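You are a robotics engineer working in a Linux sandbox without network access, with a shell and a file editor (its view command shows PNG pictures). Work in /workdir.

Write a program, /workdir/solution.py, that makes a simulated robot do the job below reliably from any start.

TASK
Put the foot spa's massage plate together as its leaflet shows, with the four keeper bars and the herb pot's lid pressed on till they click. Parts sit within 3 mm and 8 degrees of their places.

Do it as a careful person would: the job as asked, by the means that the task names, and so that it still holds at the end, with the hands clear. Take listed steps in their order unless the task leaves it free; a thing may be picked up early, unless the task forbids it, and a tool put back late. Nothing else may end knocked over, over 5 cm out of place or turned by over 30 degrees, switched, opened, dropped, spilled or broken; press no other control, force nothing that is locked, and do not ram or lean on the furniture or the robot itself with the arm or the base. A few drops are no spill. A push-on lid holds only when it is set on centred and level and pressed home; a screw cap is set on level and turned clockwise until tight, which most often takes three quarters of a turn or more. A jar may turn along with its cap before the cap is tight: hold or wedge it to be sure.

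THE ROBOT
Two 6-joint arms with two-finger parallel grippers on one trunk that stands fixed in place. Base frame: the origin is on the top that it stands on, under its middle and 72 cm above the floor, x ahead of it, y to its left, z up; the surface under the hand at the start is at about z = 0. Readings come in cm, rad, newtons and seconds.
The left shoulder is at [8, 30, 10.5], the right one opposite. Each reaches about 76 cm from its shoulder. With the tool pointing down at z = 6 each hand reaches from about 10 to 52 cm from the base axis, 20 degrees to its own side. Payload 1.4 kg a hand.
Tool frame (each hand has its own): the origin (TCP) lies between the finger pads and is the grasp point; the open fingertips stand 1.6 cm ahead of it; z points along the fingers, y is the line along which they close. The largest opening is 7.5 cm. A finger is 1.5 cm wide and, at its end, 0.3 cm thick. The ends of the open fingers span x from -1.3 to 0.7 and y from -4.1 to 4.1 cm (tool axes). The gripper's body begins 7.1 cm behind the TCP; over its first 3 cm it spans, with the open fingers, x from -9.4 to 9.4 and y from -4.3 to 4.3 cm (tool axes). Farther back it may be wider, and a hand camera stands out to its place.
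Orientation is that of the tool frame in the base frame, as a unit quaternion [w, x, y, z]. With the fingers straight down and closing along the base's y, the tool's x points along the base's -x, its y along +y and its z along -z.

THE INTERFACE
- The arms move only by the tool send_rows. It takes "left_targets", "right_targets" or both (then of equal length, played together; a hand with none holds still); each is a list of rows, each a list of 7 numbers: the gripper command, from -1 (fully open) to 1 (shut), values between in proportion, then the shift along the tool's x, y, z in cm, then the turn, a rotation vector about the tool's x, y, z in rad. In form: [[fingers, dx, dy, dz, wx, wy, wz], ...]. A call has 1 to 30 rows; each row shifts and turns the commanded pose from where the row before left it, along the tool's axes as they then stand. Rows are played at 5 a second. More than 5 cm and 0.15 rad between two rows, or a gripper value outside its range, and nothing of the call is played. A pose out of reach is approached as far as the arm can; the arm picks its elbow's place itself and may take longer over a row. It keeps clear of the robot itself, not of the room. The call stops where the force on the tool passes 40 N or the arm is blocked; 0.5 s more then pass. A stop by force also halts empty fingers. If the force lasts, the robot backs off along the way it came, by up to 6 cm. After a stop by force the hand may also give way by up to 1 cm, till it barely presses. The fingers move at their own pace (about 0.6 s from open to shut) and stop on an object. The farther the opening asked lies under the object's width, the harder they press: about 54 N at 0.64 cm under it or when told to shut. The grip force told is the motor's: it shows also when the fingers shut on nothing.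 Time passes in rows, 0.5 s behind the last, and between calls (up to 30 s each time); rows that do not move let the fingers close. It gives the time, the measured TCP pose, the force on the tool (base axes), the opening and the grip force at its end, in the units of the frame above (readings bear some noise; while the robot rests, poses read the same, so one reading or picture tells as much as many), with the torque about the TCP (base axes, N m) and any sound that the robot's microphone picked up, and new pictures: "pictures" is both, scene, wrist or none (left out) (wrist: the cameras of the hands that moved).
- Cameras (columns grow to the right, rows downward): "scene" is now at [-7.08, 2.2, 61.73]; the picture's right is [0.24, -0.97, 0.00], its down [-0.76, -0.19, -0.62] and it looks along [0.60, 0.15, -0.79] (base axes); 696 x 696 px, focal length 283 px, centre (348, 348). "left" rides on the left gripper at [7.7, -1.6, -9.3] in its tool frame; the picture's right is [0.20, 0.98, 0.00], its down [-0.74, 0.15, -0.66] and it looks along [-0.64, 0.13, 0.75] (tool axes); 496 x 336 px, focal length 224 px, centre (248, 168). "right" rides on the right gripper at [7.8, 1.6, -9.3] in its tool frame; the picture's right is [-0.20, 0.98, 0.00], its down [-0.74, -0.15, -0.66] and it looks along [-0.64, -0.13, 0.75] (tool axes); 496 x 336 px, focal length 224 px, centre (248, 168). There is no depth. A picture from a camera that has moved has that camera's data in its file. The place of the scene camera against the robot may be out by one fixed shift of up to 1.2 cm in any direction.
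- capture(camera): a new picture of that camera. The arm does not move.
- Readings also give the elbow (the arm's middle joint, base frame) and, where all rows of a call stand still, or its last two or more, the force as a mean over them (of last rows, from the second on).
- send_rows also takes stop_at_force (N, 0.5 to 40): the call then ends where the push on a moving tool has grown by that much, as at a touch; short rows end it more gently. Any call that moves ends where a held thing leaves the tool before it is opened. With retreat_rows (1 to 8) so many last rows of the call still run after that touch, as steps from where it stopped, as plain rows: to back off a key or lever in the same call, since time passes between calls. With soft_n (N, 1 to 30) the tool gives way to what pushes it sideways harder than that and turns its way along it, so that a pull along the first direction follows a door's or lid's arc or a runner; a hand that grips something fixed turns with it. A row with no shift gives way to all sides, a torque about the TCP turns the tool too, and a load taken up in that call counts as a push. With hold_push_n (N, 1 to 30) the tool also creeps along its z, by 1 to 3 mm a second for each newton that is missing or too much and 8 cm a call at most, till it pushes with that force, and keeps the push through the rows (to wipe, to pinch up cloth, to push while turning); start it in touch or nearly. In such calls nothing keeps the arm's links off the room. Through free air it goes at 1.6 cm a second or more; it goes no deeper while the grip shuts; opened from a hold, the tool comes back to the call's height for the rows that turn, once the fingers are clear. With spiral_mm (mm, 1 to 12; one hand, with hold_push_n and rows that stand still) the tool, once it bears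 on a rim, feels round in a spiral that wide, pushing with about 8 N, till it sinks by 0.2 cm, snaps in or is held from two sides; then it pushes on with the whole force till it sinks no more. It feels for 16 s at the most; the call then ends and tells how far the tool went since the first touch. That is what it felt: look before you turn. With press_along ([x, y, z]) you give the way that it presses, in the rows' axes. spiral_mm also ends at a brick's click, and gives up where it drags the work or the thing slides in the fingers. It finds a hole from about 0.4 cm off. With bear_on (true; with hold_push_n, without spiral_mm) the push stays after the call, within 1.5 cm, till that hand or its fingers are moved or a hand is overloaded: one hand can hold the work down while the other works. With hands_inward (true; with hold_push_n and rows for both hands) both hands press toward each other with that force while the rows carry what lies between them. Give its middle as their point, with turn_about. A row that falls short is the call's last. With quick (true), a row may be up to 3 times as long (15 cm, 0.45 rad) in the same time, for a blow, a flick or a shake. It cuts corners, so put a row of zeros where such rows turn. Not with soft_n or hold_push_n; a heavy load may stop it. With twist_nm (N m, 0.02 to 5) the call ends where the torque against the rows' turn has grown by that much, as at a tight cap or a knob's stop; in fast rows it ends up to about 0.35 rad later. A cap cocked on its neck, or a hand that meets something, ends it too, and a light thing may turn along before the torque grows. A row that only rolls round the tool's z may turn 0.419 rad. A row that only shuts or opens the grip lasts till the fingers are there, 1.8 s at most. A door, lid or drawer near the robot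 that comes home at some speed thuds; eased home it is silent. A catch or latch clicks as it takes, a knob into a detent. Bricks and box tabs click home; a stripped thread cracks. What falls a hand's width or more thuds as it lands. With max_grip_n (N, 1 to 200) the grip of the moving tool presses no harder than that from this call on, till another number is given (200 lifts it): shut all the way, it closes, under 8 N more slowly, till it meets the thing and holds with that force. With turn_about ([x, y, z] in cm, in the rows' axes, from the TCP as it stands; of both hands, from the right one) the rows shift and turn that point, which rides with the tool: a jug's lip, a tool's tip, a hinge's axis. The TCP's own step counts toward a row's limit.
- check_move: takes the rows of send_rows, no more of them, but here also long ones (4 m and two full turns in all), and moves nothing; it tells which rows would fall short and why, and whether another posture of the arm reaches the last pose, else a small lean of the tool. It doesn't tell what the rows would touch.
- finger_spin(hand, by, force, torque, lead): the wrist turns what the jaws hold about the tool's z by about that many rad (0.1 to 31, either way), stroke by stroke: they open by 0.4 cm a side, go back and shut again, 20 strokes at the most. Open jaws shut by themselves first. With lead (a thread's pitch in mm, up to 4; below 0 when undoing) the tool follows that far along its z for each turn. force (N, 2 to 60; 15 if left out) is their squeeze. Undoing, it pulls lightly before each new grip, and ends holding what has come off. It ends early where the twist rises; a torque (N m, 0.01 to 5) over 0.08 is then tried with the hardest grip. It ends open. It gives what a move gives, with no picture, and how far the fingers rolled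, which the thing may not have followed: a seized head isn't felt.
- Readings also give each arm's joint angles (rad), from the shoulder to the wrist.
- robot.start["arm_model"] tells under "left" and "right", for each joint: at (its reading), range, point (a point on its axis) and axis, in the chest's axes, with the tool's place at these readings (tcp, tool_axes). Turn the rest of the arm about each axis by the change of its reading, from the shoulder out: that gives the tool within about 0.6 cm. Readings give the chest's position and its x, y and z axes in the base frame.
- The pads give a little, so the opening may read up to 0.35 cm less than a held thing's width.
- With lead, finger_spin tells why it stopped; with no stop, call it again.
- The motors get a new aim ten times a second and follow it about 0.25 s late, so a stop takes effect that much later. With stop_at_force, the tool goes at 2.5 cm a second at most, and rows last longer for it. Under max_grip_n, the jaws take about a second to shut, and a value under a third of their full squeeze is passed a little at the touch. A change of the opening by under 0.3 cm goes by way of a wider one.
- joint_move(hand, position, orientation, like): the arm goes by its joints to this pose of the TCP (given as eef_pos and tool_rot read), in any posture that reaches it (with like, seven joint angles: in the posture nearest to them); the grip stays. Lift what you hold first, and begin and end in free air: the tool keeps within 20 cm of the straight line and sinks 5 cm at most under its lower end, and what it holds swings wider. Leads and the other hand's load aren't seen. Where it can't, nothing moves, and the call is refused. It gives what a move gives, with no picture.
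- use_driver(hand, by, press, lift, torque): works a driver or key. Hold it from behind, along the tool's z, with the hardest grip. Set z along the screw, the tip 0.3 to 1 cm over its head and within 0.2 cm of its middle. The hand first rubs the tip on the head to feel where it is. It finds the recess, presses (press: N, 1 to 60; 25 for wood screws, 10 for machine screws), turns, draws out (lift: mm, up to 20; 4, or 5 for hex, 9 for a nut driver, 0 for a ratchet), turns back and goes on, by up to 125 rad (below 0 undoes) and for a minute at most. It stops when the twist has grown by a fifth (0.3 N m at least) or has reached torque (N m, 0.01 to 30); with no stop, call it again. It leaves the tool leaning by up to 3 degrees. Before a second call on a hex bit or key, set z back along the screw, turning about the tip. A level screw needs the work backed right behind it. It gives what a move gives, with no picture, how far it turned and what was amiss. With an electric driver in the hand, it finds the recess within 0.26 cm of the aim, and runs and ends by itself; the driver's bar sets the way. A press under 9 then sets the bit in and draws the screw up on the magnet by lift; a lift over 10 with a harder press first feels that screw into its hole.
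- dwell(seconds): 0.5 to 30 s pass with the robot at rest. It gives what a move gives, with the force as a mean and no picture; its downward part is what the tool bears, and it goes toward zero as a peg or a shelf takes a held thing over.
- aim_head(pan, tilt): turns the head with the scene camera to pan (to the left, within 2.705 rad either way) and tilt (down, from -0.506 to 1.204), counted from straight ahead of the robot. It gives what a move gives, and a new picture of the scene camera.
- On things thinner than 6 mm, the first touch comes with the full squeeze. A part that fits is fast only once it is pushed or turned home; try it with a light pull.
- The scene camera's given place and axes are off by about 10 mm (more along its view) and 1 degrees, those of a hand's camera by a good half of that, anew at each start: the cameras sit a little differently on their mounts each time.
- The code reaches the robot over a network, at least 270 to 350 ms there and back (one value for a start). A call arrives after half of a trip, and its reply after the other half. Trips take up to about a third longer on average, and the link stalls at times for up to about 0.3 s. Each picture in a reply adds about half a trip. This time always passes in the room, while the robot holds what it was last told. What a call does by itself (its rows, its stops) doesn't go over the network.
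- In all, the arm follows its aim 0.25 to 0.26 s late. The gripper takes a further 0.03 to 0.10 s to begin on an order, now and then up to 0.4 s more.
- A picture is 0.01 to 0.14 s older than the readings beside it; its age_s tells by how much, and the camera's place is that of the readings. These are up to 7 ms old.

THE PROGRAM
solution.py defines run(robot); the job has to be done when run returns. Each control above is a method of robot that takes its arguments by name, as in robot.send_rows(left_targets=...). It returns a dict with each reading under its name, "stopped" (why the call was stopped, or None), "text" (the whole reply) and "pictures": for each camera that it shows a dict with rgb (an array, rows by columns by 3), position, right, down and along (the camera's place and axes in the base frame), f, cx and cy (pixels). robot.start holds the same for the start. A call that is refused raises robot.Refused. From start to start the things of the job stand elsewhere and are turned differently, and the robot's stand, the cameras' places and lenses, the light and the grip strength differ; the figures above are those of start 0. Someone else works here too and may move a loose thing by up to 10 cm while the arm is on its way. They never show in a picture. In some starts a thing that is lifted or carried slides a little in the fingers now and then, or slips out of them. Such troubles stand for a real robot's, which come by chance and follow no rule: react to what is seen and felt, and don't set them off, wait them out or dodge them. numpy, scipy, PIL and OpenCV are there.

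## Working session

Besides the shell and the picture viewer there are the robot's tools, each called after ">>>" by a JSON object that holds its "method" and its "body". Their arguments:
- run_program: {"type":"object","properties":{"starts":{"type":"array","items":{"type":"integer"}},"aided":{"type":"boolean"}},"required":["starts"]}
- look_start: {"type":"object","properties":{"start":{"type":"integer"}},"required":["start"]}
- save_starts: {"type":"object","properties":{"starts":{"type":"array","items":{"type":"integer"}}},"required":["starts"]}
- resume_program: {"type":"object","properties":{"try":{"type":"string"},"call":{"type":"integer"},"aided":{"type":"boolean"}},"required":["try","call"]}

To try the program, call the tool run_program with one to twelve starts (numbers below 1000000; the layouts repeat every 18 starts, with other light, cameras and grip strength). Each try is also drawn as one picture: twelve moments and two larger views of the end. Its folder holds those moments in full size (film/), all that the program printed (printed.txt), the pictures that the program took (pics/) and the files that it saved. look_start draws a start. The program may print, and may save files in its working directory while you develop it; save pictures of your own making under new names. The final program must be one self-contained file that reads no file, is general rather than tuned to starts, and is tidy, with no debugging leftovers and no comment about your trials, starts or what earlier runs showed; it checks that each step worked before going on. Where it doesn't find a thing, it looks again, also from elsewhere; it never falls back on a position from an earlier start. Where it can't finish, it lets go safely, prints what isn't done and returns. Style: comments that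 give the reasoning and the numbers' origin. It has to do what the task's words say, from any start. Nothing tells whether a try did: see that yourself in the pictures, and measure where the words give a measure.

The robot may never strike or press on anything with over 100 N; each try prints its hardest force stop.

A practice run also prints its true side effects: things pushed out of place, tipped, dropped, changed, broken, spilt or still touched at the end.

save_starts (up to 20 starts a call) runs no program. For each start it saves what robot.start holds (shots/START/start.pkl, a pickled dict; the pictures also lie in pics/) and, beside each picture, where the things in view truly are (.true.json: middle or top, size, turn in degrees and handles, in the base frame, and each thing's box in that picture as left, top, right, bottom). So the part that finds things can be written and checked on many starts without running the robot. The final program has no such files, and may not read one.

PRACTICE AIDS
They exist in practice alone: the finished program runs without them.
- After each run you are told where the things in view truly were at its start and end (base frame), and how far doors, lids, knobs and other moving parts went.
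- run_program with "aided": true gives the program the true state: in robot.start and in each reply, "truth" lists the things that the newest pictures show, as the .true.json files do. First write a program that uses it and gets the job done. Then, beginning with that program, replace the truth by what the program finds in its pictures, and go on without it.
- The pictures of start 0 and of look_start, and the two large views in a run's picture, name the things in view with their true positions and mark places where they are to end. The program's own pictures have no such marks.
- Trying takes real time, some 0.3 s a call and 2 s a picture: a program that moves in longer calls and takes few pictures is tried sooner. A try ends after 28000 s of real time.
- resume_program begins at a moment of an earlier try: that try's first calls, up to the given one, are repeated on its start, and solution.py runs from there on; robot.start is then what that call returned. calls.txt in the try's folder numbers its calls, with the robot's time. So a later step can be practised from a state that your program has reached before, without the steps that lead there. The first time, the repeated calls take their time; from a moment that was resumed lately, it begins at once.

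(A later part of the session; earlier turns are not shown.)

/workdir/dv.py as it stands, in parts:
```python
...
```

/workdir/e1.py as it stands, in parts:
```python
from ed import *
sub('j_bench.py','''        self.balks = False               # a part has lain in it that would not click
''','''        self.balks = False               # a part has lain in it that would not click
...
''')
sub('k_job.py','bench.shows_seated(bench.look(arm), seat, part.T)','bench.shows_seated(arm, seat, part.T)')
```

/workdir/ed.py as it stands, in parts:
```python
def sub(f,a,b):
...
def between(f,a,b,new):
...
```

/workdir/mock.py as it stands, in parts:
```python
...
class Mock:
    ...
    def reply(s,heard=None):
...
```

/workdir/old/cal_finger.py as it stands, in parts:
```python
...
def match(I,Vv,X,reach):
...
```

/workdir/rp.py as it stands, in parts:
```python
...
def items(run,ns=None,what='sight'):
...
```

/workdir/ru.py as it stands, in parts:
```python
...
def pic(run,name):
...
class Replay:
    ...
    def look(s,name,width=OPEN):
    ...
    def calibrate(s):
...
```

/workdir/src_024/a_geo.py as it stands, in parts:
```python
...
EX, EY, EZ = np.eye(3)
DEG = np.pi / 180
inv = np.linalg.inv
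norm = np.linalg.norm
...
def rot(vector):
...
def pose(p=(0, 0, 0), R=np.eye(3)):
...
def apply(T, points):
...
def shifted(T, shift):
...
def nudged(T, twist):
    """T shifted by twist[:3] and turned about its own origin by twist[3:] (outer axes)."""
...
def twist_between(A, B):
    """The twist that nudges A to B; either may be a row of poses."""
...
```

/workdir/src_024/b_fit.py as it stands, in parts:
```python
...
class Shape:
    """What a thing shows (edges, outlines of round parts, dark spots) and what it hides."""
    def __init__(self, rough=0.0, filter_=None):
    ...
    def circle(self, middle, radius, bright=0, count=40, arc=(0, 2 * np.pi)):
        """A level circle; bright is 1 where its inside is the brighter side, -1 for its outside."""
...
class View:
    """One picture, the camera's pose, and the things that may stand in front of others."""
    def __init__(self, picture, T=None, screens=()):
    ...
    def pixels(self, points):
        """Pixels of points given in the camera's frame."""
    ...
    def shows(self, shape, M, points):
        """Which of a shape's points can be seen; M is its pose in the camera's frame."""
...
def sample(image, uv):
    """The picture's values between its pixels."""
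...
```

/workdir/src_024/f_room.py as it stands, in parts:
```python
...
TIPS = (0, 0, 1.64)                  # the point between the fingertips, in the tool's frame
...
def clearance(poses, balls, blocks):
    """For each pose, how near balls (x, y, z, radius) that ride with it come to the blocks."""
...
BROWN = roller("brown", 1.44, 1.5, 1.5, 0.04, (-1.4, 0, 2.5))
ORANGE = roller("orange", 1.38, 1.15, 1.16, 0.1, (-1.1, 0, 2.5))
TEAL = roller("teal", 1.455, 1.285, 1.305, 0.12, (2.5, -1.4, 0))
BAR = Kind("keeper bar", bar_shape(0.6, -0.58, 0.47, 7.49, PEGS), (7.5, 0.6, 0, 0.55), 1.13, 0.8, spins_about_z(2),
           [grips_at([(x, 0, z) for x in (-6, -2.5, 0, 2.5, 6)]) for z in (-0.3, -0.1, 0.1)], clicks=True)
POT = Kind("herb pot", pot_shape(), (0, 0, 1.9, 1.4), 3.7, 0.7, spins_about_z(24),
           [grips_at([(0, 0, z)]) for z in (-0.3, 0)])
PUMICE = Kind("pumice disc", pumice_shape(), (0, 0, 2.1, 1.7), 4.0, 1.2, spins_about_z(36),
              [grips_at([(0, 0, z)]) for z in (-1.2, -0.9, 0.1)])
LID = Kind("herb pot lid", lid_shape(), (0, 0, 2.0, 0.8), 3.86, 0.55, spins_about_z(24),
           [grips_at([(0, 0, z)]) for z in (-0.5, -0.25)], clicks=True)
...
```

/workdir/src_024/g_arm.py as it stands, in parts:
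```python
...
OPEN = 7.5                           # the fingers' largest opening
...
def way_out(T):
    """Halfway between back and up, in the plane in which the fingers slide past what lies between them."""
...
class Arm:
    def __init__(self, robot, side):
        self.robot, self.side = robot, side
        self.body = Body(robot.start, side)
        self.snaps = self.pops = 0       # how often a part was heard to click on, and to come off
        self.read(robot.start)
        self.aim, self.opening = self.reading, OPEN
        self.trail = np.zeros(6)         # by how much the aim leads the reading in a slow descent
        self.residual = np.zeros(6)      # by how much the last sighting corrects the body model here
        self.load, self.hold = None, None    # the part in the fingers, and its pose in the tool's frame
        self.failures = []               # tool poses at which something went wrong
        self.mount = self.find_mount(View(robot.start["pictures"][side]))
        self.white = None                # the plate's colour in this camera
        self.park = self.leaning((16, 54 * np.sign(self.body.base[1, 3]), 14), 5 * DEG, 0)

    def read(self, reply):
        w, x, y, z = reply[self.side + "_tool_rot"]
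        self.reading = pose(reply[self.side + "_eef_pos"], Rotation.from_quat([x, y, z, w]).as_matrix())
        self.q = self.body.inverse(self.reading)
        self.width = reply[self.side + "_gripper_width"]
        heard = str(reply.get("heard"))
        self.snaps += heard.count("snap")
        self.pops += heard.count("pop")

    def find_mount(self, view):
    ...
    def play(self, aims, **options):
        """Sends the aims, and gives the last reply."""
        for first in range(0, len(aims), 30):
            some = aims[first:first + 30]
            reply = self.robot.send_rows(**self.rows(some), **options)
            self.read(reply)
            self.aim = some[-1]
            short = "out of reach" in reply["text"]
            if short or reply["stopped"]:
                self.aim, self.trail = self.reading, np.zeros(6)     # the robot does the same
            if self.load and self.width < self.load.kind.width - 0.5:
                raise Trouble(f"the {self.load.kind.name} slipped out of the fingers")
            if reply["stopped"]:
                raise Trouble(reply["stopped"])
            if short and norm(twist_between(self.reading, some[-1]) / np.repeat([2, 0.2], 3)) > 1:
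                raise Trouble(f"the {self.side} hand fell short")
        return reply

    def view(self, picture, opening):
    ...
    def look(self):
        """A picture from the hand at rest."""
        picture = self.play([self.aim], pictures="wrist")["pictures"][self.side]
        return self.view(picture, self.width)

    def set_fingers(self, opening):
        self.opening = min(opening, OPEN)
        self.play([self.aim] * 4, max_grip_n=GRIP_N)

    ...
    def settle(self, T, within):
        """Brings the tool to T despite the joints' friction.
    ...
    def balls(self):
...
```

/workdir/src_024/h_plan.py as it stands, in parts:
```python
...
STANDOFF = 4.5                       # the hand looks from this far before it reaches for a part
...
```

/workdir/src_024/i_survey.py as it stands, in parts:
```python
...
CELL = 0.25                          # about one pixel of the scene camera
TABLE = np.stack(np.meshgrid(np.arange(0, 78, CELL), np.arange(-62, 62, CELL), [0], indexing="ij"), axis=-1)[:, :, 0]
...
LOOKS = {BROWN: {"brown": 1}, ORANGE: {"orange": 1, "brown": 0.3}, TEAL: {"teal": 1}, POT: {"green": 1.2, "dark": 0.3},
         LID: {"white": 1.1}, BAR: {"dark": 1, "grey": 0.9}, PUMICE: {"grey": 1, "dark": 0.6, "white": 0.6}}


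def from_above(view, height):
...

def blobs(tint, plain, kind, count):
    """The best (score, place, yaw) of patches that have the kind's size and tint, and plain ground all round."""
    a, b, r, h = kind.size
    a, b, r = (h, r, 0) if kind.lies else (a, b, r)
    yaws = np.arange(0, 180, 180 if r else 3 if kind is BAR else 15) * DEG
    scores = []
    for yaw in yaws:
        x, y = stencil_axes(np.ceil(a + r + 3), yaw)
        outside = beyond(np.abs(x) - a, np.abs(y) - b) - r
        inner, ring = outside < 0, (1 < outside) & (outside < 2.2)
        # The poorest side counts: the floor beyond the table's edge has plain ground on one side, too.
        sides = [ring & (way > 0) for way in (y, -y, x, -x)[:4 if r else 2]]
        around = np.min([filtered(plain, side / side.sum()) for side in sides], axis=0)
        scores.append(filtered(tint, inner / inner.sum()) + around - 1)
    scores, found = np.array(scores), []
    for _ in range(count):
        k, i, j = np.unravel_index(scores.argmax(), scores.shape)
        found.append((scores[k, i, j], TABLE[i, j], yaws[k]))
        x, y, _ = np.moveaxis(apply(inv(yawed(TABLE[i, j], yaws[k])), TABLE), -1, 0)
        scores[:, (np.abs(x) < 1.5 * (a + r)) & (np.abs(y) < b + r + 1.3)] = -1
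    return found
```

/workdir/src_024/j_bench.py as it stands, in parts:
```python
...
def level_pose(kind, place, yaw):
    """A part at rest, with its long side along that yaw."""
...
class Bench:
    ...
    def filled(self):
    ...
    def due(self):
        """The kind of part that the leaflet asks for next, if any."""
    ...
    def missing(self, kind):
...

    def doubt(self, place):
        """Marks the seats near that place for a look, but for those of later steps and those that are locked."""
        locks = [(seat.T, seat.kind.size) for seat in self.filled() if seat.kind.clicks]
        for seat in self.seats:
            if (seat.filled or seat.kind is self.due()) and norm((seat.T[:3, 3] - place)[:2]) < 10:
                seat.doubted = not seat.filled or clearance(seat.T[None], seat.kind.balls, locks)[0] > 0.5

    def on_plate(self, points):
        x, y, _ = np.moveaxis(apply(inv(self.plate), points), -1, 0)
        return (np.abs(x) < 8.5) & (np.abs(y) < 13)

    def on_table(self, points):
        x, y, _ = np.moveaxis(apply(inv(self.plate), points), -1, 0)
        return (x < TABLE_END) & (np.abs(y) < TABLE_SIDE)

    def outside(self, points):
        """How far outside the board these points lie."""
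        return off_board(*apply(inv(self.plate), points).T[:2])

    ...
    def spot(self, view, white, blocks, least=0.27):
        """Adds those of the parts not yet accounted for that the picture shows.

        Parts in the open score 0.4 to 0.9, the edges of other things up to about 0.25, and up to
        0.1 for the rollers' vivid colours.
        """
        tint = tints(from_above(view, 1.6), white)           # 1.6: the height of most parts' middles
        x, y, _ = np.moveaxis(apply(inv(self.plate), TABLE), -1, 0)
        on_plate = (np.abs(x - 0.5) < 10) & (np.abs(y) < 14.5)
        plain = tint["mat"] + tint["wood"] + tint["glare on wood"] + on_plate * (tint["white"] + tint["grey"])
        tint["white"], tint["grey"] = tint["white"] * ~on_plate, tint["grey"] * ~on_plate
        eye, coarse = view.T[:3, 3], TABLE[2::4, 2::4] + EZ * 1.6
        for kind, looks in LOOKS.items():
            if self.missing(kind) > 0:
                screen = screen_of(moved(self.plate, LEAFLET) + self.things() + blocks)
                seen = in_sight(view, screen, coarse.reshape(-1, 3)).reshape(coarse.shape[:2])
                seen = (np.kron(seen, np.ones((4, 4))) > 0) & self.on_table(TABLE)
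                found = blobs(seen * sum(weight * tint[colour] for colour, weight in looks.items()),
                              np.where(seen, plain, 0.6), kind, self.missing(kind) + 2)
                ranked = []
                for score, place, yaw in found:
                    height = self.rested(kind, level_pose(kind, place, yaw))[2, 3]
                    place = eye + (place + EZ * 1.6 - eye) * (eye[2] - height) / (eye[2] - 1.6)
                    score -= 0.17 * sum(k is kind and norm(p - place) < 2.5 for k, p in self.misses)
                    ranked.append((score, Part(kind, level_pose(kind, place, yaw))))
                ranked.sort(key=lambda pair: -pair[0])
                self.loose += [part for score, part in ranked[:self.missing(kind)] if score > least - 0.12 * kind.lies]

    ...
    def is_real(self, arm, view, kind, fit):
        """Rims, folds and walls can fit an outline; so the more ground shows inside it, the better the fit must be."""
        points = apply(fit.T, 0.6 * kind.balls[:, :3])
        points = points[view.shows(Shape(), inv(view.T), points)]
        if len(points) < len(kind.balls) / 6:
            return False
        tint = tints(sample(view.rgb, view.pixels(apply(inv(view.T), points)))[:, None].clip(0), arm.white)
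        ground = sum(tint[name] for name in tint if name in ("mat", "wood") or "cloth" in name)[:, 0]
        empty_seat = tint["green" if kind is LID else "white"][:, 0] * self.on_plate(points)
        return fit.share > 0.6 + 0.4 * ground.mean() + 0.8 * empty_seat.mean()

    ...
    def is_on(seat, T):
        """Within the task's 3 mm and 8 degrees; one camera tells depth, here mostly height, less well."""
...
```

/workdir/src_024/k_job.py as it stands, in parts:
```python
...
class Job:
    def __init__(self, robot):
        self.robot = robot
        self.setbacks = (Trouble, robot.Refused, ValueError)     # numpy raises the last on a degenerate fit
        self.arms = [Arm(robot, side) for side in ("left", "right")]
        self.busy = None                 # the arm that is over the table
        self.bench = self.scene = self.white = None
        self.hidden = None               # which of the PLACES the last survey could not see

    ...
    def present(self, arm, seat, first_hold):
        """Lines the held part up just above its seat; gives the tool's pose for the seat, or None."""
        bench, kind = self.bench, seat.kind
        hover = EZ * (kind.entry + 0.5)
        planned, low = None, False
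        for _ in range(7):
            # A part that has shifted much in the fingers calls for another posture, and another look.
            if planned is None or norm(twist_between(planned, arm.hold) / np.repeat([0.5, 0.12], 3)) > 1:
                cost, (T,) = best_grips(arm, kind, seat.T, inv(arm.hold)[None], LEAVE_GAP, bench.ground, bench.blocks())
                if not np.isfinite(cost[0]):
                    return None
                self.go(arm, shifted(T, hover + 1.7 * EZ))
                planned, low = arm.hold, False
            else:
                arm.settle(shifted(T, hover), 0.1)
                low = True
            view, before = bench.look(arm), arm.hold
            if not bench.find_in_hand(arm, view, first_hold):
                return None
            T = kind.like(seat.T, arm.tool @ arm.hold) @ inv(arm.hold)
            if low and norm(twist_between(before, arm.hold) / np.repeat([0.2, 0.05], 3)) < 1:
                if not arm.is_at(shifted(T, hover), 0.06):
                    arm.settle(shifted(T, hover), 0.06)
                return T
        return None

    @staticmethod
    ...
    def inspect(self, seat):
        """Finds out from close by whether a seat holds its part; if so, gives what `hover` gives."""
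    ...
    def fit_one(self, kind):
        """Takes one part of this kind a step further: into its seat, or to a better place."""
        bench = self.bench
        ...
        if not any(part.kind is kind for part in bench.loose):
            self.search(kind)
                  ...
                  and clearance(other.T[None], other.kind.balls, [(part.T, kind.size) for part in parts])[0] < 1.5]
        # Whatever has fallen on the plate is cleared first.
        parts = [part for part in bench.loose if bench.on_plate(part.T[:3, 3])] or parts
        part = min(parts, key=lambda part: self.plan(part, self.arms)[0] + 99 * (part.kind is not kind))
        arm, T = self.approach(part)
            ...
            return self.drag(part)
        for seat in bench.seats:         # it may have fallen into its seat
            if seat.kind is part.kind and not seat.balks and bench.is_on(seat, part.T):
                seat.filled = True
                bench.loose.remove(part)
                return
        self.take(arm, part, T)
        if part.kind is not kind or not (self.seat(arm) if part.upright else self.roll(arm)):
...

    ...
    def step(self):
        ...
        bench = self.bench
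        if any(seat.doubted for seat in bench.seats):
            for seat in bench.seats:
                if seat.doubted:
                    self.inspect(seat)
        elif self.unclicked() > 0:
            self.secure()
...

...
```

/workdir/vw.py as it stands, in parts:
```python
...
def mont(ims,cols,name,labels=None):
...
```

View /workdir/v/m3.png

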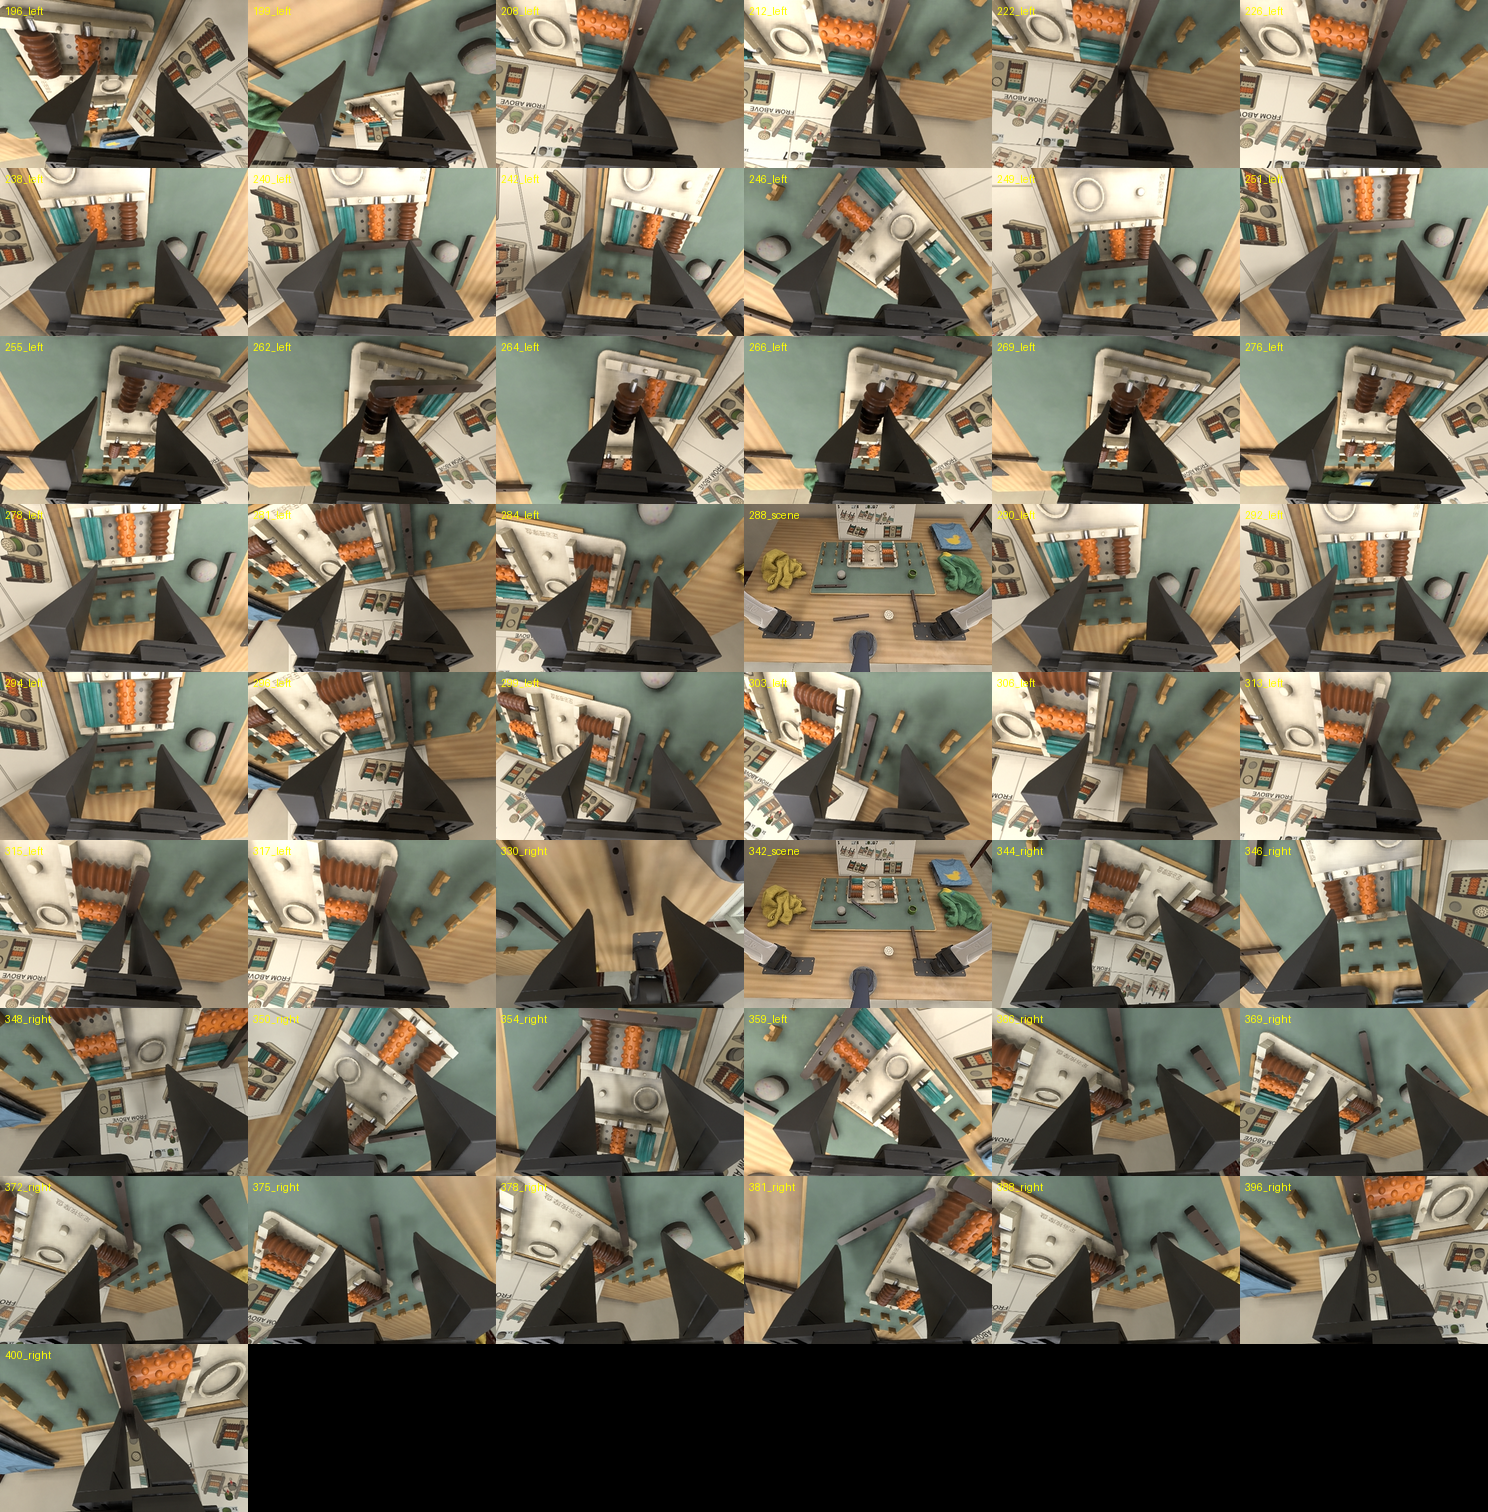

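View /workdir/v/m4.png

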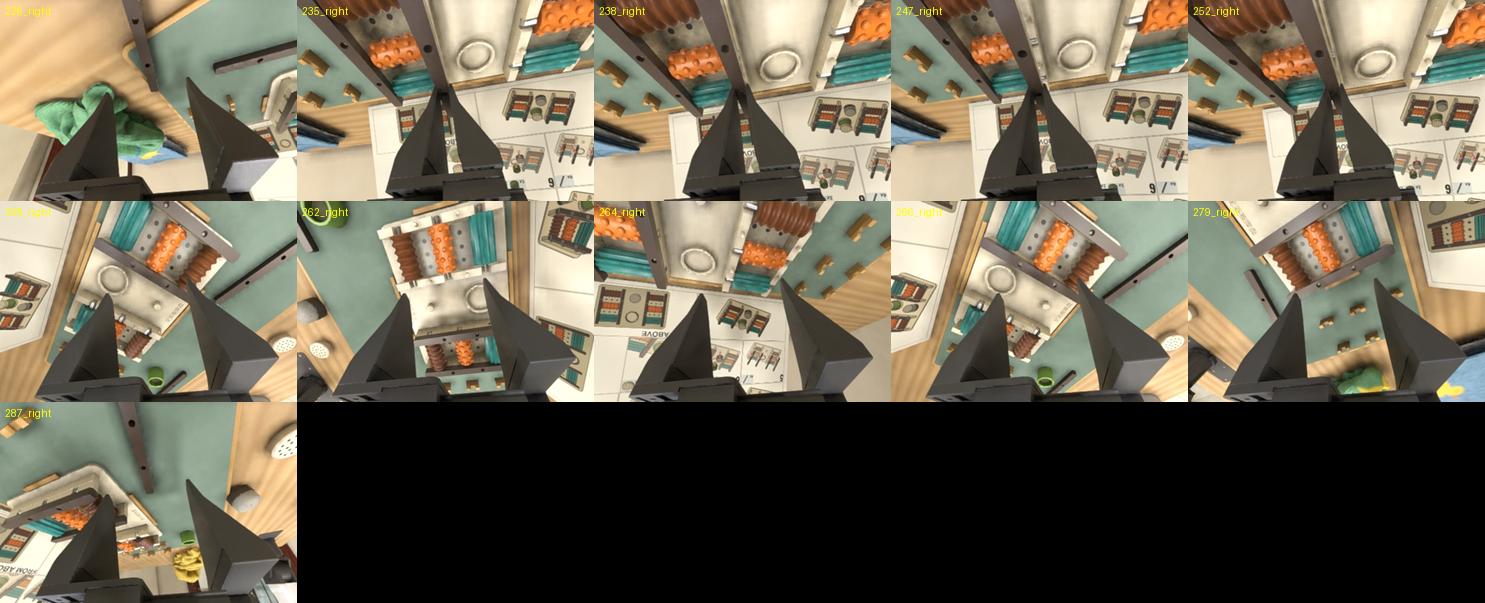

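```bash
cd /workdir; for f in $(grep -l "pop" runs/01[4-9]*/notes.txt runs/02*/notes.txt); do echo "== $f"; grep -E "TAKE keeper|lower|heard|PRESS" $f | grep -B5 -A1 "pop" | cut -c1-140; done | head -90; python3 - <<'E'
import glob,re,collections
c=collections.defaultdict(lambda:[0,0,0])
for f in glob.glob('/workdir/runs/01[4-9]*/notes.txt')+glob.glob('/workdir/runs/02*/notes.txt'):
    for blk in re.split(r'\n(?=\d+ t\d+ TAKE)',open(f).read()):
        m=re.match(r'\d+ t\d+ TAKE keeper.* at (-?[\d.]+)',blk)
        if m and ' lower ' in blk:
            k=round(float(m[1])/2.5);c[k][0]+=1;c[k][1]+='FAILED' in blk;c[k][2]+='pop' in blk
print(dict(c))
E
```

```text
== runs/014_start12/notes.txt
   lowered in 1 (-0.0 0.2 -0.1 | -0.0 -0.1 0.0) [-0.9, 0.2, 5.0] True
203 t513 TAKE keeper bar left [27.0 15.6 1.5] tilt 7 pitch 4 side 6 roll 51 gap 1.2 at 2.4
  214 lower [40.7 7.5 4.5] tilt 7 pitch 6 side -1 roll -27 (0.0 -0.4 13.6 | 0.1 -0.2 -0.1)
    [216 t544.9] heard: snap
   lowered in 2 (0.3 0.2 -1.2 | -0.3 -0.6 -0.2) [-0.3, 0.8, 6.8] True
    [218 t548.4] heard: pop
219 t551 PRESS
== runs/014_start14/notes.txt
   lowered in 1 (-0.2 0.9 0.3 | 0.4 -0.0 0.4) [1.2, -1.0, 7.9] True
180 t455 TAKE keeper bar right [24.5 -18.8 1.5] tilt 14 pitch 7 side -10 roll -50 gap 1.2 at 2.4
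  190 lower [44.5 -11.1 4.5] tilt 14 pitch 11 side 7 roll 26 (-0.4 0.3 13.4 | 0.1 0.2 -0.3)
    [191 t482.6] heard: snap
   lowered in 1 (0.1 -0.6 0.3 | 0.2 -0.4 -0.4) [2.2, 2.6, 10.4] True
    [193 t486.1] heard: pop
194 t489 PRESS
--
   lowered in 1 (-0.6 0.1 0.4 | 0.0 -0.2 0.0) [3.3, 0.6, 6.1] True
205 t516 TAKE keeper bar right [30.5 -18.9 1.5] tilt 14 pitch 2 side -12 roll -72 gap 1.2 at -2.4
  221 lower [44.5 -4.1 4.5] tilt 13 pitch 9 side 9 roll 37 (0.7 -0.3 11.0 | -0.2 0.0 -0.1)
    [222 t556.6] heard: snap
   lowered in 1 (0.1 0.7 0.1 | 0.3 -0.2 0.0) [2.5, 1.8, 9.7] True
    [224 t560.8] heard: pop
225 t563 PRESS
== runs/014_start7/notes.txt
   lowered in 1 (0.8 0.9 -2.3 | 0.2 -0.5 0.2) [1.6, -0.4, 7.9] True
231 t588 TAKE keeper bar right [13.0 -10.2 0.6] tilt 7 pitch 5 side 5 roll 77 gap 1.2 at 2.4
  247 lower [46.1 -15.5 4.5] tilt 5 pitch 8 side 0 roll 20 (-0.1 0.4 12.4 | 0.2 -0.2 0.2)
    [248 t630.2] heard: snap
   lowered in 1 (0.2 -0.4 0.5 | 0.1 -0.4 0.1) [4.9, 1.6, 3.8] True
    [250 t633.5] heard: pop
251 t636 PRESS
== runs/018_start47/notes.txt
   lowered in 2 (0.3 -0.0 -0.7 | -0.1 -0.3 -0.1) [-0.6, 0.3, 1.4] True
173 t493 TAKE keeper bar right [22.2 -33.4 1.5] tilt 7 pitch -1 side 7 roll 102 gap 1.2 at 2.4
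  184 lower [41.4 -19.3 4.5] tilt 6 pitch 8 side -1 roll 10 (0.3 0.4 12.1 | -0.3 -0.2 0.1)
    [187 t527.4] heard: snap
   lowered in 3 (0.9 -0.3 -2.0 | 0.3 -0.6 0.4) [2.7, 0.3, 11.8] True
    [189 t530.6] heard: pop
190 t533 PRESS
--
256 t707 TAKE keeper bar left [22.3 -7.8 1.5] tilt 7 pitch 8 side -7 roll -68 gap 1.2 at -2.5
271 t750 TAKE keeper bar left [22.4 -8.0 1.4] tilt 7 pitch 8 side -7 roll -69 gap 1.2 at -2.5
  279 lower [41.4 3.7 4.5] tilt 7 pitch 10 side -4 roll -38 (0.4 0.3 12.5 | 0.3 -0.1 0.7)
    [280 t774.0] heard: snap
   lowered in 1 (0.4 0.6 -1.2 | -0.1 -0.2 0.1) [2.9, -2.1, 4.8] True
    [281 t775.3] heard: pop
283 t780 PRESS
--
   lowered in 1 (-2.3 -0.9 1.4 | -0.8 0.1 -0.1) [3.4, 0.0, 5.3] True
  309 lower [45.4 -7.8 2.9] tilt 7 pitch 3 side -7 roll 105 (-1.1 -0.4 9.0 | -0.0 0.0 0.2)
   lowered in 1 (0.4 0.8 1.5 | 0.3 -0.3 0.2) [-0.7, 0.2, 1.8] True
  328 lower [37.4 -7.8 3.2] tilt 7 pitch 9 side -7 roll 111 (0.2 -0.4 14.9 | 0.3 0.3 0.0)
   lowered in 1 (0.8 1.7 -1.2 | 0.1 -0.3 0.1) [2.3, -5.6, 2.0] True
    [331 t913.9] heard: pop, pop, pop, pop
333 t918 PRESS
== runs/021_start54/notes.txt
   lowered in 1 (0.0 -0.8 0.8 | -0.0 -0.1 -0.0) [-1.0, 0.2, 5.4] True
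189 t518 TAKE keeper bar left [11.1 6.0 0.6] tilt 14 pitch 11 side 2 roll 8 gap 1.2 at 2.4
  201 lower [46.2 14.5 4.5] tilt 14 pitch 10 side -3 roll -14 (0.4 -0.3 12.8 | -0.2 0.1 0.4)
    [202 t551.7] heard: snap
   lowered in 1 (0.7 0.2 -0.1 | -0.4 -0.8 0.3) [4.5, -1.2, 5.3] True
    [204 t554.8] heard: pop
205 t557 PRESS
--
    [232 t632.7] heard: snap
   lowered in 1 (0.5 0.1 -0.1 | 0.2 -0.5 -0.0) [0.4, 1.9, 4.2] True
241 t654 TAKE keeper bar left [17.2 27.1 0.6] tilt 0 pitch -4 side -0 roll -36 gap 1.2 at 6.0
258 t698 TAKE keeper bar left [31.8 34.1 1.5] tilt 14 pitch -3 side -14 roll -81 gap 1.2 at -2.4
  271 lower [46.1 5.5 4.5] tilt 14 pitch 8 side -7 roll -27 (-0.4 0.3 12.9 | 0.1 0.3 0.0)
    [272 t733.9] heard: snap, pop
   lowered in 1 (-0.3 -0.4 -0.1 | -0.3 -0.4 -0.0) [2.3, -1.7, 9.7] True
== runs/022_start55/notes.txt
   lowered in 2 (-0.2 -0.0 0.2 | -0.1 -0.4 0.0) [3.2, -3.6, 4.6] True
167 t482 TAKE keeper bar right [23.4 -10.2 1.5] tilt 7 pitch 7 side -0 roll -18 gap 1.2 at 2.5
  178 lower [45.1 -22.2 4.4] tilt 8 pitch 8 side 1 roll 12 (-0.5 0.2 12.4 | -0.3 0.2 0.1)
    [180 t515.6] heard: snap
   lowered in 2 (-0.1 -0.2 -0.9 | 0.3 -0.3 -0.1) [1.7, -0.1, 9.5] True
    [182 t519.2] heard: pop
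183 t522 PRESS
== runs/022_start58/notes.txt
   lowered in 2 (0.6 1.9 0.8 | 0.6 -0.5 -0.4) [3.4, 2.1, 3.9] True
185 t513 TAKE keeper bar right [33.4 -34.0 1.5] tilt 7 pitch 5 side 3 roll 55 gap 1.2 at 2.4
  198 lower [46.0 -25.9 4.5] tilt 7 pitch 9 side -3 roll 5 (0.4 0.3 12.4 | -0.1 0.1 0.2)
    [199 t546.5] heard: snap
   lowered in 1 (0.1 -0.3 -0.7 | 0.3 -0.7 0.0) [4.1, 0.8, 8.2] True
    [201 t549.5] heard: pop
202 t552 PRESS
== runs/022_start60/notes.txt
   lowered in 2 (-0.0 -0.6 0.6 | -0.2 -0.4 0.3) [4.2, -3.6, 3.0] True
{1: [94, 3, 8], -1: [30, 2, 3]}
```

```bash
cd /workdir; cat > u10.py <<'E'
from ru import *
R=Replay('025_start212');b=R.b;J=R.J;R.calibrate();a=J.arms[0];v=a.view(pic(R.run,'289_left'),OPEN)
for x in(0,1,3,4):
    row=[]
    for i in range(15):
        T=BAR.grips[x*15+i];C=shifted(T,way_out(T)*STANDOFF)@a.mount;v.T=C
        row.append(v.shows(Shape(),inv(C),BAR.balls[:,:3]).mean())
    print((-6,-2.5,0,2.5,6)[x],np.round(row,2))
for k in(BROWN,POT,LID):
    row=[]
    for i in range(15):
        T=pose(R=k.rest)@k.grips[i];T=max(pose(R=k.rest)@k.spins@k.grips[i],key=lambda T:-T[2,2]);C=shifted(T,way_out(T)*STANDOFF)@a.mount;v.T=C
        row.append(v.shows(Shape(),inv(C)@pose(R=k.rest),k.balls[:,:3]).mean())
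    print(k.name,np.round(row,2))
a,v=R.look('289_left');T=level_pose(BAR,(13.6,22.9,.55),102*DEG)
G=inv(T)@shifted(a.tool,-way_out(a.tool)*STANDOFF);print(apply(G,np.array(TIPS)),np.arccos(-G[2,2])/DEG,v.shows(Shape(),inv(v.T)@T,BAR.balls[:,:3]).mean())
im=v.rgb.astype(np.uint8).copy()
for p in v.pixels(apply(inv(v.T)@T,BAR.balls[:,:3])): cv2.circle(im,tuple(p.astype(int)),1,(0,255,0),-1)
s=View(pic(R.run,'293_scene'),J.scene);im2=up(s.rgb.astype(np.uint8),3)
for p in s.pixels(apply(inv(s.T)@T,BAR.balls[:,:3])): cv2.circle(im2,tuple((p*3+1).astype(int)),1,(0,255,0),-1)
mont([im,im2[1150:1486,400:896]],2,'u10')
E
python3 u10.py
```

```text
-6 [1.   1.   1.   1.   1.   1.   1.   1.   1.   1.   1.   0.94 0.85 0.79 0.76]
-2.5 [1.   1.   1.   1.   1.   1.   1.   1.   1.   1.   1.   1.   1.   1.   0.98]
2.5 [0.94 0.88 0.83 0.81 0.79 0.79 0.79 0.8  0.81 0.83 0.86 0.9  0.96 1.   1.  ]
6 [0.71 0.65 0.6  0.59 0.56 0.56 0.56 0.57 0.58 0.6  0.64 0.68 0.73 0.81 0.9 ]
brown roller [1. 1. 1. 1. 1. 1. 1. 1. 1. 1. 1. 1. 1. 1. 1.]
herb pot [1. 1. 1. 1. 1. 1. 1. 1. 1. 1. 1. 1. 1. 1. 1.]
herb pot lid [1. 1. 1. 1. 1. 1. 1. 1. 1. 1. 1. 1. 1. 1. 1.]
[-5.876  0.721  0.068] 7.680229049787519 0.6129032258064516
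```

View /workdir/v/u10.png

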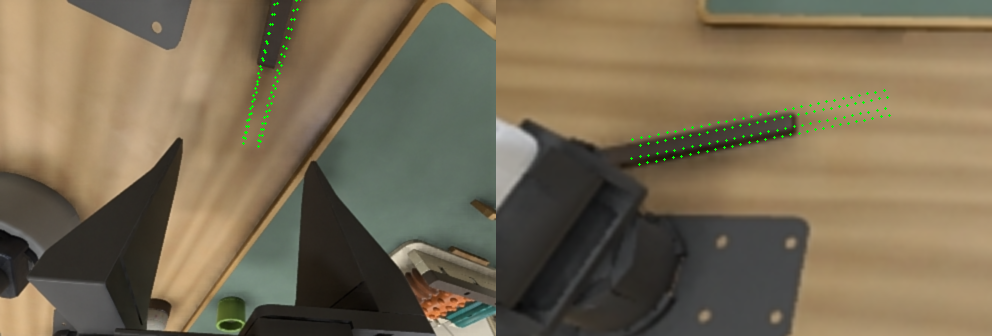

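```bash
cd /workdir; diff -rq src src_024 | grep -v pycache; cat > e7.py <<'E'
from ed import *
# --- aims after a stop
sub('g_arm.py','''    def __init__(self, robot, side):
        self.robot, self.side = robot, side
''','''    def __init__(self, robot, side, both):
        self.robot, self.side, self.both = robot, side, both
''')
sub('g_arm.py','''        self.snaps = self.pops = 0       # how often a part was heard to click on, and to come off
        self.read(robot.start)
''','''        self.snaps = self.pops = 0       # how often a part was heard to click on, and to come off
        self.read(robot.start)
''')
sub('g_arm.py','''        heard = str(reply.get("heard"))
        self.snaps += heard.count("snap")
        self.pops += heard.count("pop")
''','')
sub('g_arm.py','''            self.aim = some[-1]
            short = "out of reach" in reply["text"]
            if short or reply["stopped"]:
                self.aim, self.trail = self.reading, np.zeros(6)     # the robot does the same
''','''            self.aim = some[-1]
            heard = str(reply.get("heard"))
            self.snaps += heard.count("snap")
            self.pops += heard.count("pop")
            short = "out of reach" in reply["text"]
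            if short or reply["stopped"]:
                for arm in self.both:    # the robot then goes on from the measured poses, also of the idle hand
                    arm.read(reply)
                    arm.aim, arm.trail = arm.reading, np.zeros(6)
''')
sub('g_arm.py','''        picture = self.play([self.aim], pictures="wrist")["pictures"][self.side]
''','''        picture = self.play([self.aim], pictures="wrist")["pictures"][self.side]
        # Rows are relative, so the aim is only reckoned.  In free air, friction keeps the hand no
        # farther from it than this; what is more is an error of the reckoning.
        most = np.repeat([0.55, 0.025], 3)
        self.aim = nudged(self.reading, np.clip(twist_between(self.reading, self.aim), -most, most))
''')
sub('k_job.py','''        self.arms = [Arm(robot, side) for side in ("left", "right")]
''','''        self.arms = []
        self.arms += [Arm(robot, side, self.arms) for side in ("left", "right")]
''')
# --- arrival
sub('k_job.py','''                    arm.settle(shifted(T, hover), 0.06)
                return T
''','''                    arm.settle(shifted(T, hover), 0.06)
                if norm((arm.tool - T)[:2, 3]) < 0.2:        # the chamfers make up for so much
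                    return T
''')
# --- colours
sub('i_survey.py','''         LID: {"white": 1.1}, BAR: {"dark": 1, "grey": 0.9}, PUMICE: {"grey": 1, "dark": 0.6, "white": 0.6}}
''','''         LID: {"white": 1.1}, BAR: {"dark": 1, "grey": 0.9}, PUMICE: {"grey": 1, "dark": 0.6, "white": 0.6}}
VIVID = {BROWN: "brown", ORANGE: "orange", TEAL: "teal", POT: "green"}     # the colours that only one kind has
''')
sub('j_bench.py','''        ground = sum(tint[name] for name in tint if name in ("mat", "wood") or "cloth" in name)[:, 0]
''','''        # Only colour tells the rollers apart.  Shade and mirroring lend a part a quarter of another's at most.
        if sum(tint[name].mean() for other, name in VIVID.items() if other is not kind) > 0.5:
            return False
        ground = sum(tint[name] for name in tint if name in ("mat", "wood") or "cloth" in name)[:, 0]
''')
# --- locks
between('j_bench.py','    def doubt(self, place):','    def on_plate(','''    def doubt(self, place):
        """Marks the seats near that place for a look, but for those of later steps."""
        for seat in self.seats:
            if (seat.filled or seat.kind is self.due()) and norm((seat.T[:3, 3] - place)[:2]) < 10:
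                seat.doubted = True

    def doubted(self):
        """The seats that need a look.  What lies under a part that has clicked is in place, and half hidden."""
        locks = [seat for seat in self.filled() if seat.kind.clicks]
        blocks = [(lock.T, lock.kind.size) for lock in locks]
        return [seat for seat in self.seats
                if seat.doubted and (not seat.filled or clearance(seat.T[None], seat.kind.balls, blocks)[0] > 0.5)]

    def seat_at(self, part):
        """The seat of its kind in which the part lies, well or askew, if any."""
        return next((seat for seat in self.seats if seat.kind is part.kind and norm((seat.T - part.T)[:3, 3]) < 0.9), None)

''')
sub('j_bench.py','''        locks = [seat for seat in self.filled() if seat.kind.clicks]
        blocks = [(lock.T, lock.kind.size) for lock in locks]
''','''        locks = [(seat.T, seat.kind.size) for seat in self.filled() if seat.kind.clicks]
''')
sub('j_bench.py','seat.kind.balls, blocks)[0] > 0.5)]','seat.kind.balls, locks)[0] > 0.5)]')
sub('j_bench.py','''        return next((seat for seat in self.seats if seat.kind is part.kind and norm((seat.T - part.T)[:3, 3]) < 0.9), None)
''','''        near = (seat for seat in self.seats if seat.kind is part.kind and norm((seat.T - part.T)[:3, 3]) < 0.9)
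        return next(near, None)
''')
sub('k_job.py','''        if any(seat.doubted for seat in bench.seats):
            for seat in bench.seats:
                if seat.doubted:
                    self.inspect(seat)
''','''        if bench.doubted():
            for seat in bench.doubted():
                self.inspect(seat)
''')
sub('k_job.py','''        # Whatever has fallen on the plate is cleared first.
        parts = [part for part in bench.loose if bench.on_plate(part.T[:3, 3])] or parts
''','''        # Whatever has fallen on the plate is cleared first, then what lies askew in a seat, from the top down.
        fallen = sorted((part for part in bench.loose if bench.on_plate(part.T[:3, 3])), key=lambda part: -part.T[2, 3])
        parts = [part for part in fallen if not bench.seat_at(part)] or fallen[:1] or parts
''')
sub('k_job.py','''        for seat in bench.seats:         # it may have fallen into its seat
            if seat.kind is part.kind and not seat.balks and bench.is_on(seat, part.T):
                seat.filled = True
                bench.loose.remove(part)
                return
''','''        seat = bench.seat_at(part)       # it may have fallen into its seat, or be one that was put there
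        if seat and (seat.filled or not seat.balks and bench.is_on(seat, part.T)):
            seat.filled = True
            bench.loose.remove(part)
            return
''')
# --- half-hidden bars
sub('i_survey.py','''def blobs(tint, plain, kind, count):''','''def slid(tint, place, yaw):
    """A bar's place, slid along it to where its whole length covers most of the tint."""
    steps = np.arange(-15, 15.1, CELL)
    line = place + np.outer(steps, rot(EZ * yaw)[:, 0])
    values = sample(np.float32(tint)[..., None], (line - TABLE[0, 0])[:, [1, 0]] / CELL).ravel().clip(0)
    cover = np.convolve(values, np.abs(steps) < 7.5, "same") * CELL
    return line[np.argmax(cover - 0.2 * np.abs(steps))]      # no slide for a small gain


def blobs(tint, plain, kind, count):''')
sub('j_bench.py','''                found = blobs(seen * sum(weight * tint[colour] for colour, weight in looks.items()),
                              np.where(seen, plain, 0.6), kind, self.missing(kind) + 2)
                ranked = []
                for score, place, yaw in found:
''','''                own = sum(weight * tint[colour] for colour, weight in looks.items())
                ranked = []
                for score, place, yaw in blobs(seen * own, np.where(seen, plain, 0.6), kind, self.missing(kind) + 2):
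                    if kind is BAR:      # what it lacks in length lies where the view is blocked
                        place = slid(np.where(seen, own, 0.5), place, yaw)
''')
E
python3 e7.py; sed -n '/^def sample/,/^def /p' src/b_fit.py src/a_geo.py; sed -n '/^def nudged/,/^def /p;/^def twist_between/,/^def /p' src/a_geo.py; sed -n '/^def clearance/,/^def /p' src/f_room.py; python3 build.py; python3 lint.py
```

```text
def sample(image, uv):
    """The picture's values between its pixels."""
    flat = uv.reshape(len(uv), -1, 2).astype(np.float32)
    values = cv2.remap(image, flat, None, cv2.INTER_CUBIC, borderMode=cv2.BORDER_REPLICATE)
    return values.reshape(uv.shape[:-1] + image.shape[2:])


def find_edges(image, uv, normal, signed, reach):
def nudged(T, twist):
    """T shifted by twist[:3] and turned about its own origin by twist[3:] (outer axes)."""
    return pose(T[:3, 3] + twist[:3], rot(twist[3:]) @ T[:3, :3])


def twist_between(A, B):
def twist_between(A, B):
    """The twist that nudges A to B; either may be a row of poses."""
    turn = rotvec(B[..., :3, :3] @ np.swapaxes(A[..., :3, :3], -1, -2))
    return np.concatenate([B[..., :3, 3] - A[..., :3, 3], turn], axis=-1)


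def turn_between(a, b):
def clearance(poses, balls, blocks):
    """For each pose, how near balls (x, y, z, radius) that ride with it come to the blocks."""
    points = (balls[:, :3] @ poses[:, :3, :3].transpose(0, 2, 1) + poses[:, None, :3, 3]).astype(np.float32)
    least = np.full(len(poses), 3.0)     # beyond 3 cm, all is equally clear
    low, high = (points.min(axis=0) - balls[:, 3:]).min(axis=0) - 3, (points.max(axis=0) + balls[:, 3:]).max(axis=0) + 3
    for T, (a, b, r, h) in blocks:
        extent = np.abs(T[:3, :3]) @ [a + r, b + r, h]
        if (T[:3, 3] + extent > low).all() and (T[:3, 3] - extent < high).all():
            x, y, z = np.moveaxis(np.abs((points - np.float32(T[:3, 3])) @ np.float32(T[:3, :3])), -1, 0)
            least = np.minimum(least, (beyond(beyond(x - a, y - b) - r, z - h) - balls[:, 3]).min(axis=1))
    return least


def beyond(u, v):
once: ['run']
2210 lines; >120: []
```

```bash
cd /workdir && ls && md5sum solution.py final_024.py sol.py && cat u9.py && cat mk.sh
```

```text
__pycache__
build.py
cal0.pkl
cl.py
cm.pkl
crop.py
dev.py
dv.py
e1.py
e2.py
e3.py
e4.py
e5.py
e7.py
ed.py
final_024.py
fing.pkl
holes.pkl
kin.py
lg.py
lint.py
mk.sh
mo.py
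mock.py
nt.sh
old
pics
pv.py
rp.py
ru.py
runs
s7a.pk
s7b.pk
shots
sm.sh
sol.py
solution.py
src
src_010
src_012
src_014
src_016
src_022
src_024
st1.pk
st1.py
st10.py
st11.py
st12.py
st13.py
st2.py
st3.py
st4.py
st5.py
st6.py
st7.py
st8.py
st9.py
start0
stub.py
t1.py
t10.py
t2.py
t3.py
t4.py
t5.py
t6.py
t7.py
t8.py
t9.py
t_b6.py
t_b7.py
t_bar.py
t_bar2.py
t_bar3.py
t_bar4.py
t_bar5.py
t_barset.py
t_blk.py
t_far.py
t_far2.py
t_far3.py
t_far4.py
t_far5.py
t_hand.py
t_hand2.py
t_holes.py
t_leaf.py
t_leaf2.py
t_near.py
t_plan.py
t_plan2.py
t_roll.py
t_sight.py
t_spot.py
t_spot2.py
t_spot3.py
tr.py
u1.py
u10.py
u2.py
u3.py
u4.py
u5.py
u6.py
u7.py
u8.py
u9.py
v
vf.py
views.pkl
vw.py
wr.pk
340d6f74d3bcc21f9ee93a68a002af47  solution.py
340d6f74d3bcc21f9ee93a68a002af47  final_024.py
2728eed42d6449c044da7ec336ec8e00  sol.py
from ru import *
ims=[]
for run,ns in(('025_start212',('003','261','293','352')),('026_start217',('003',)),('026_start219',('003',))):
  R=Replay(run);b=R.b;J=R.J;print(run,'plate',b.plate[:3,3])
  for a in J.arms: a.q=a.body.inverse(a.park)
  for n in ns:
    b.loose=[];J.robot.capture=staticmethod(lambda camera:{'pictures':{'scene':pic(run,n+'_scene')}});J.glance()
    print(n,[(p.T[:2,3].round(1).tolist(),round(yaw_of(p.T)/DEG)) for p in b.loose if p.kind is BAR])
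    for s in b.seats:
        if s.kind.lies: s.filled=True
cd /workdir
for n in "$@"; do echo $n; done | xargs -P2 -n1 sh -c 'python3 mock.py $0 > /tmp/mock_$0.out 2>&1'
for n in "$@"; do echo $(cat /tmp/mock_$n.out | cut -c1-100 | uniq -s5 | sed 's/done: all parts.*/DONE/'); grep -E -B1 'SET_DOWN' /tmp/mock/$n/notes.txt >/dev/null; awk '/TAKE/{last=$0} /SET_DOWN/{print "    STAGE " last} /GUARD|REACH/{if(c++<3)print} /tilt [3-6][0-9] /{print "   " substr($0,1,100)}' /tmp/mock/$n/notes.txt; done
```

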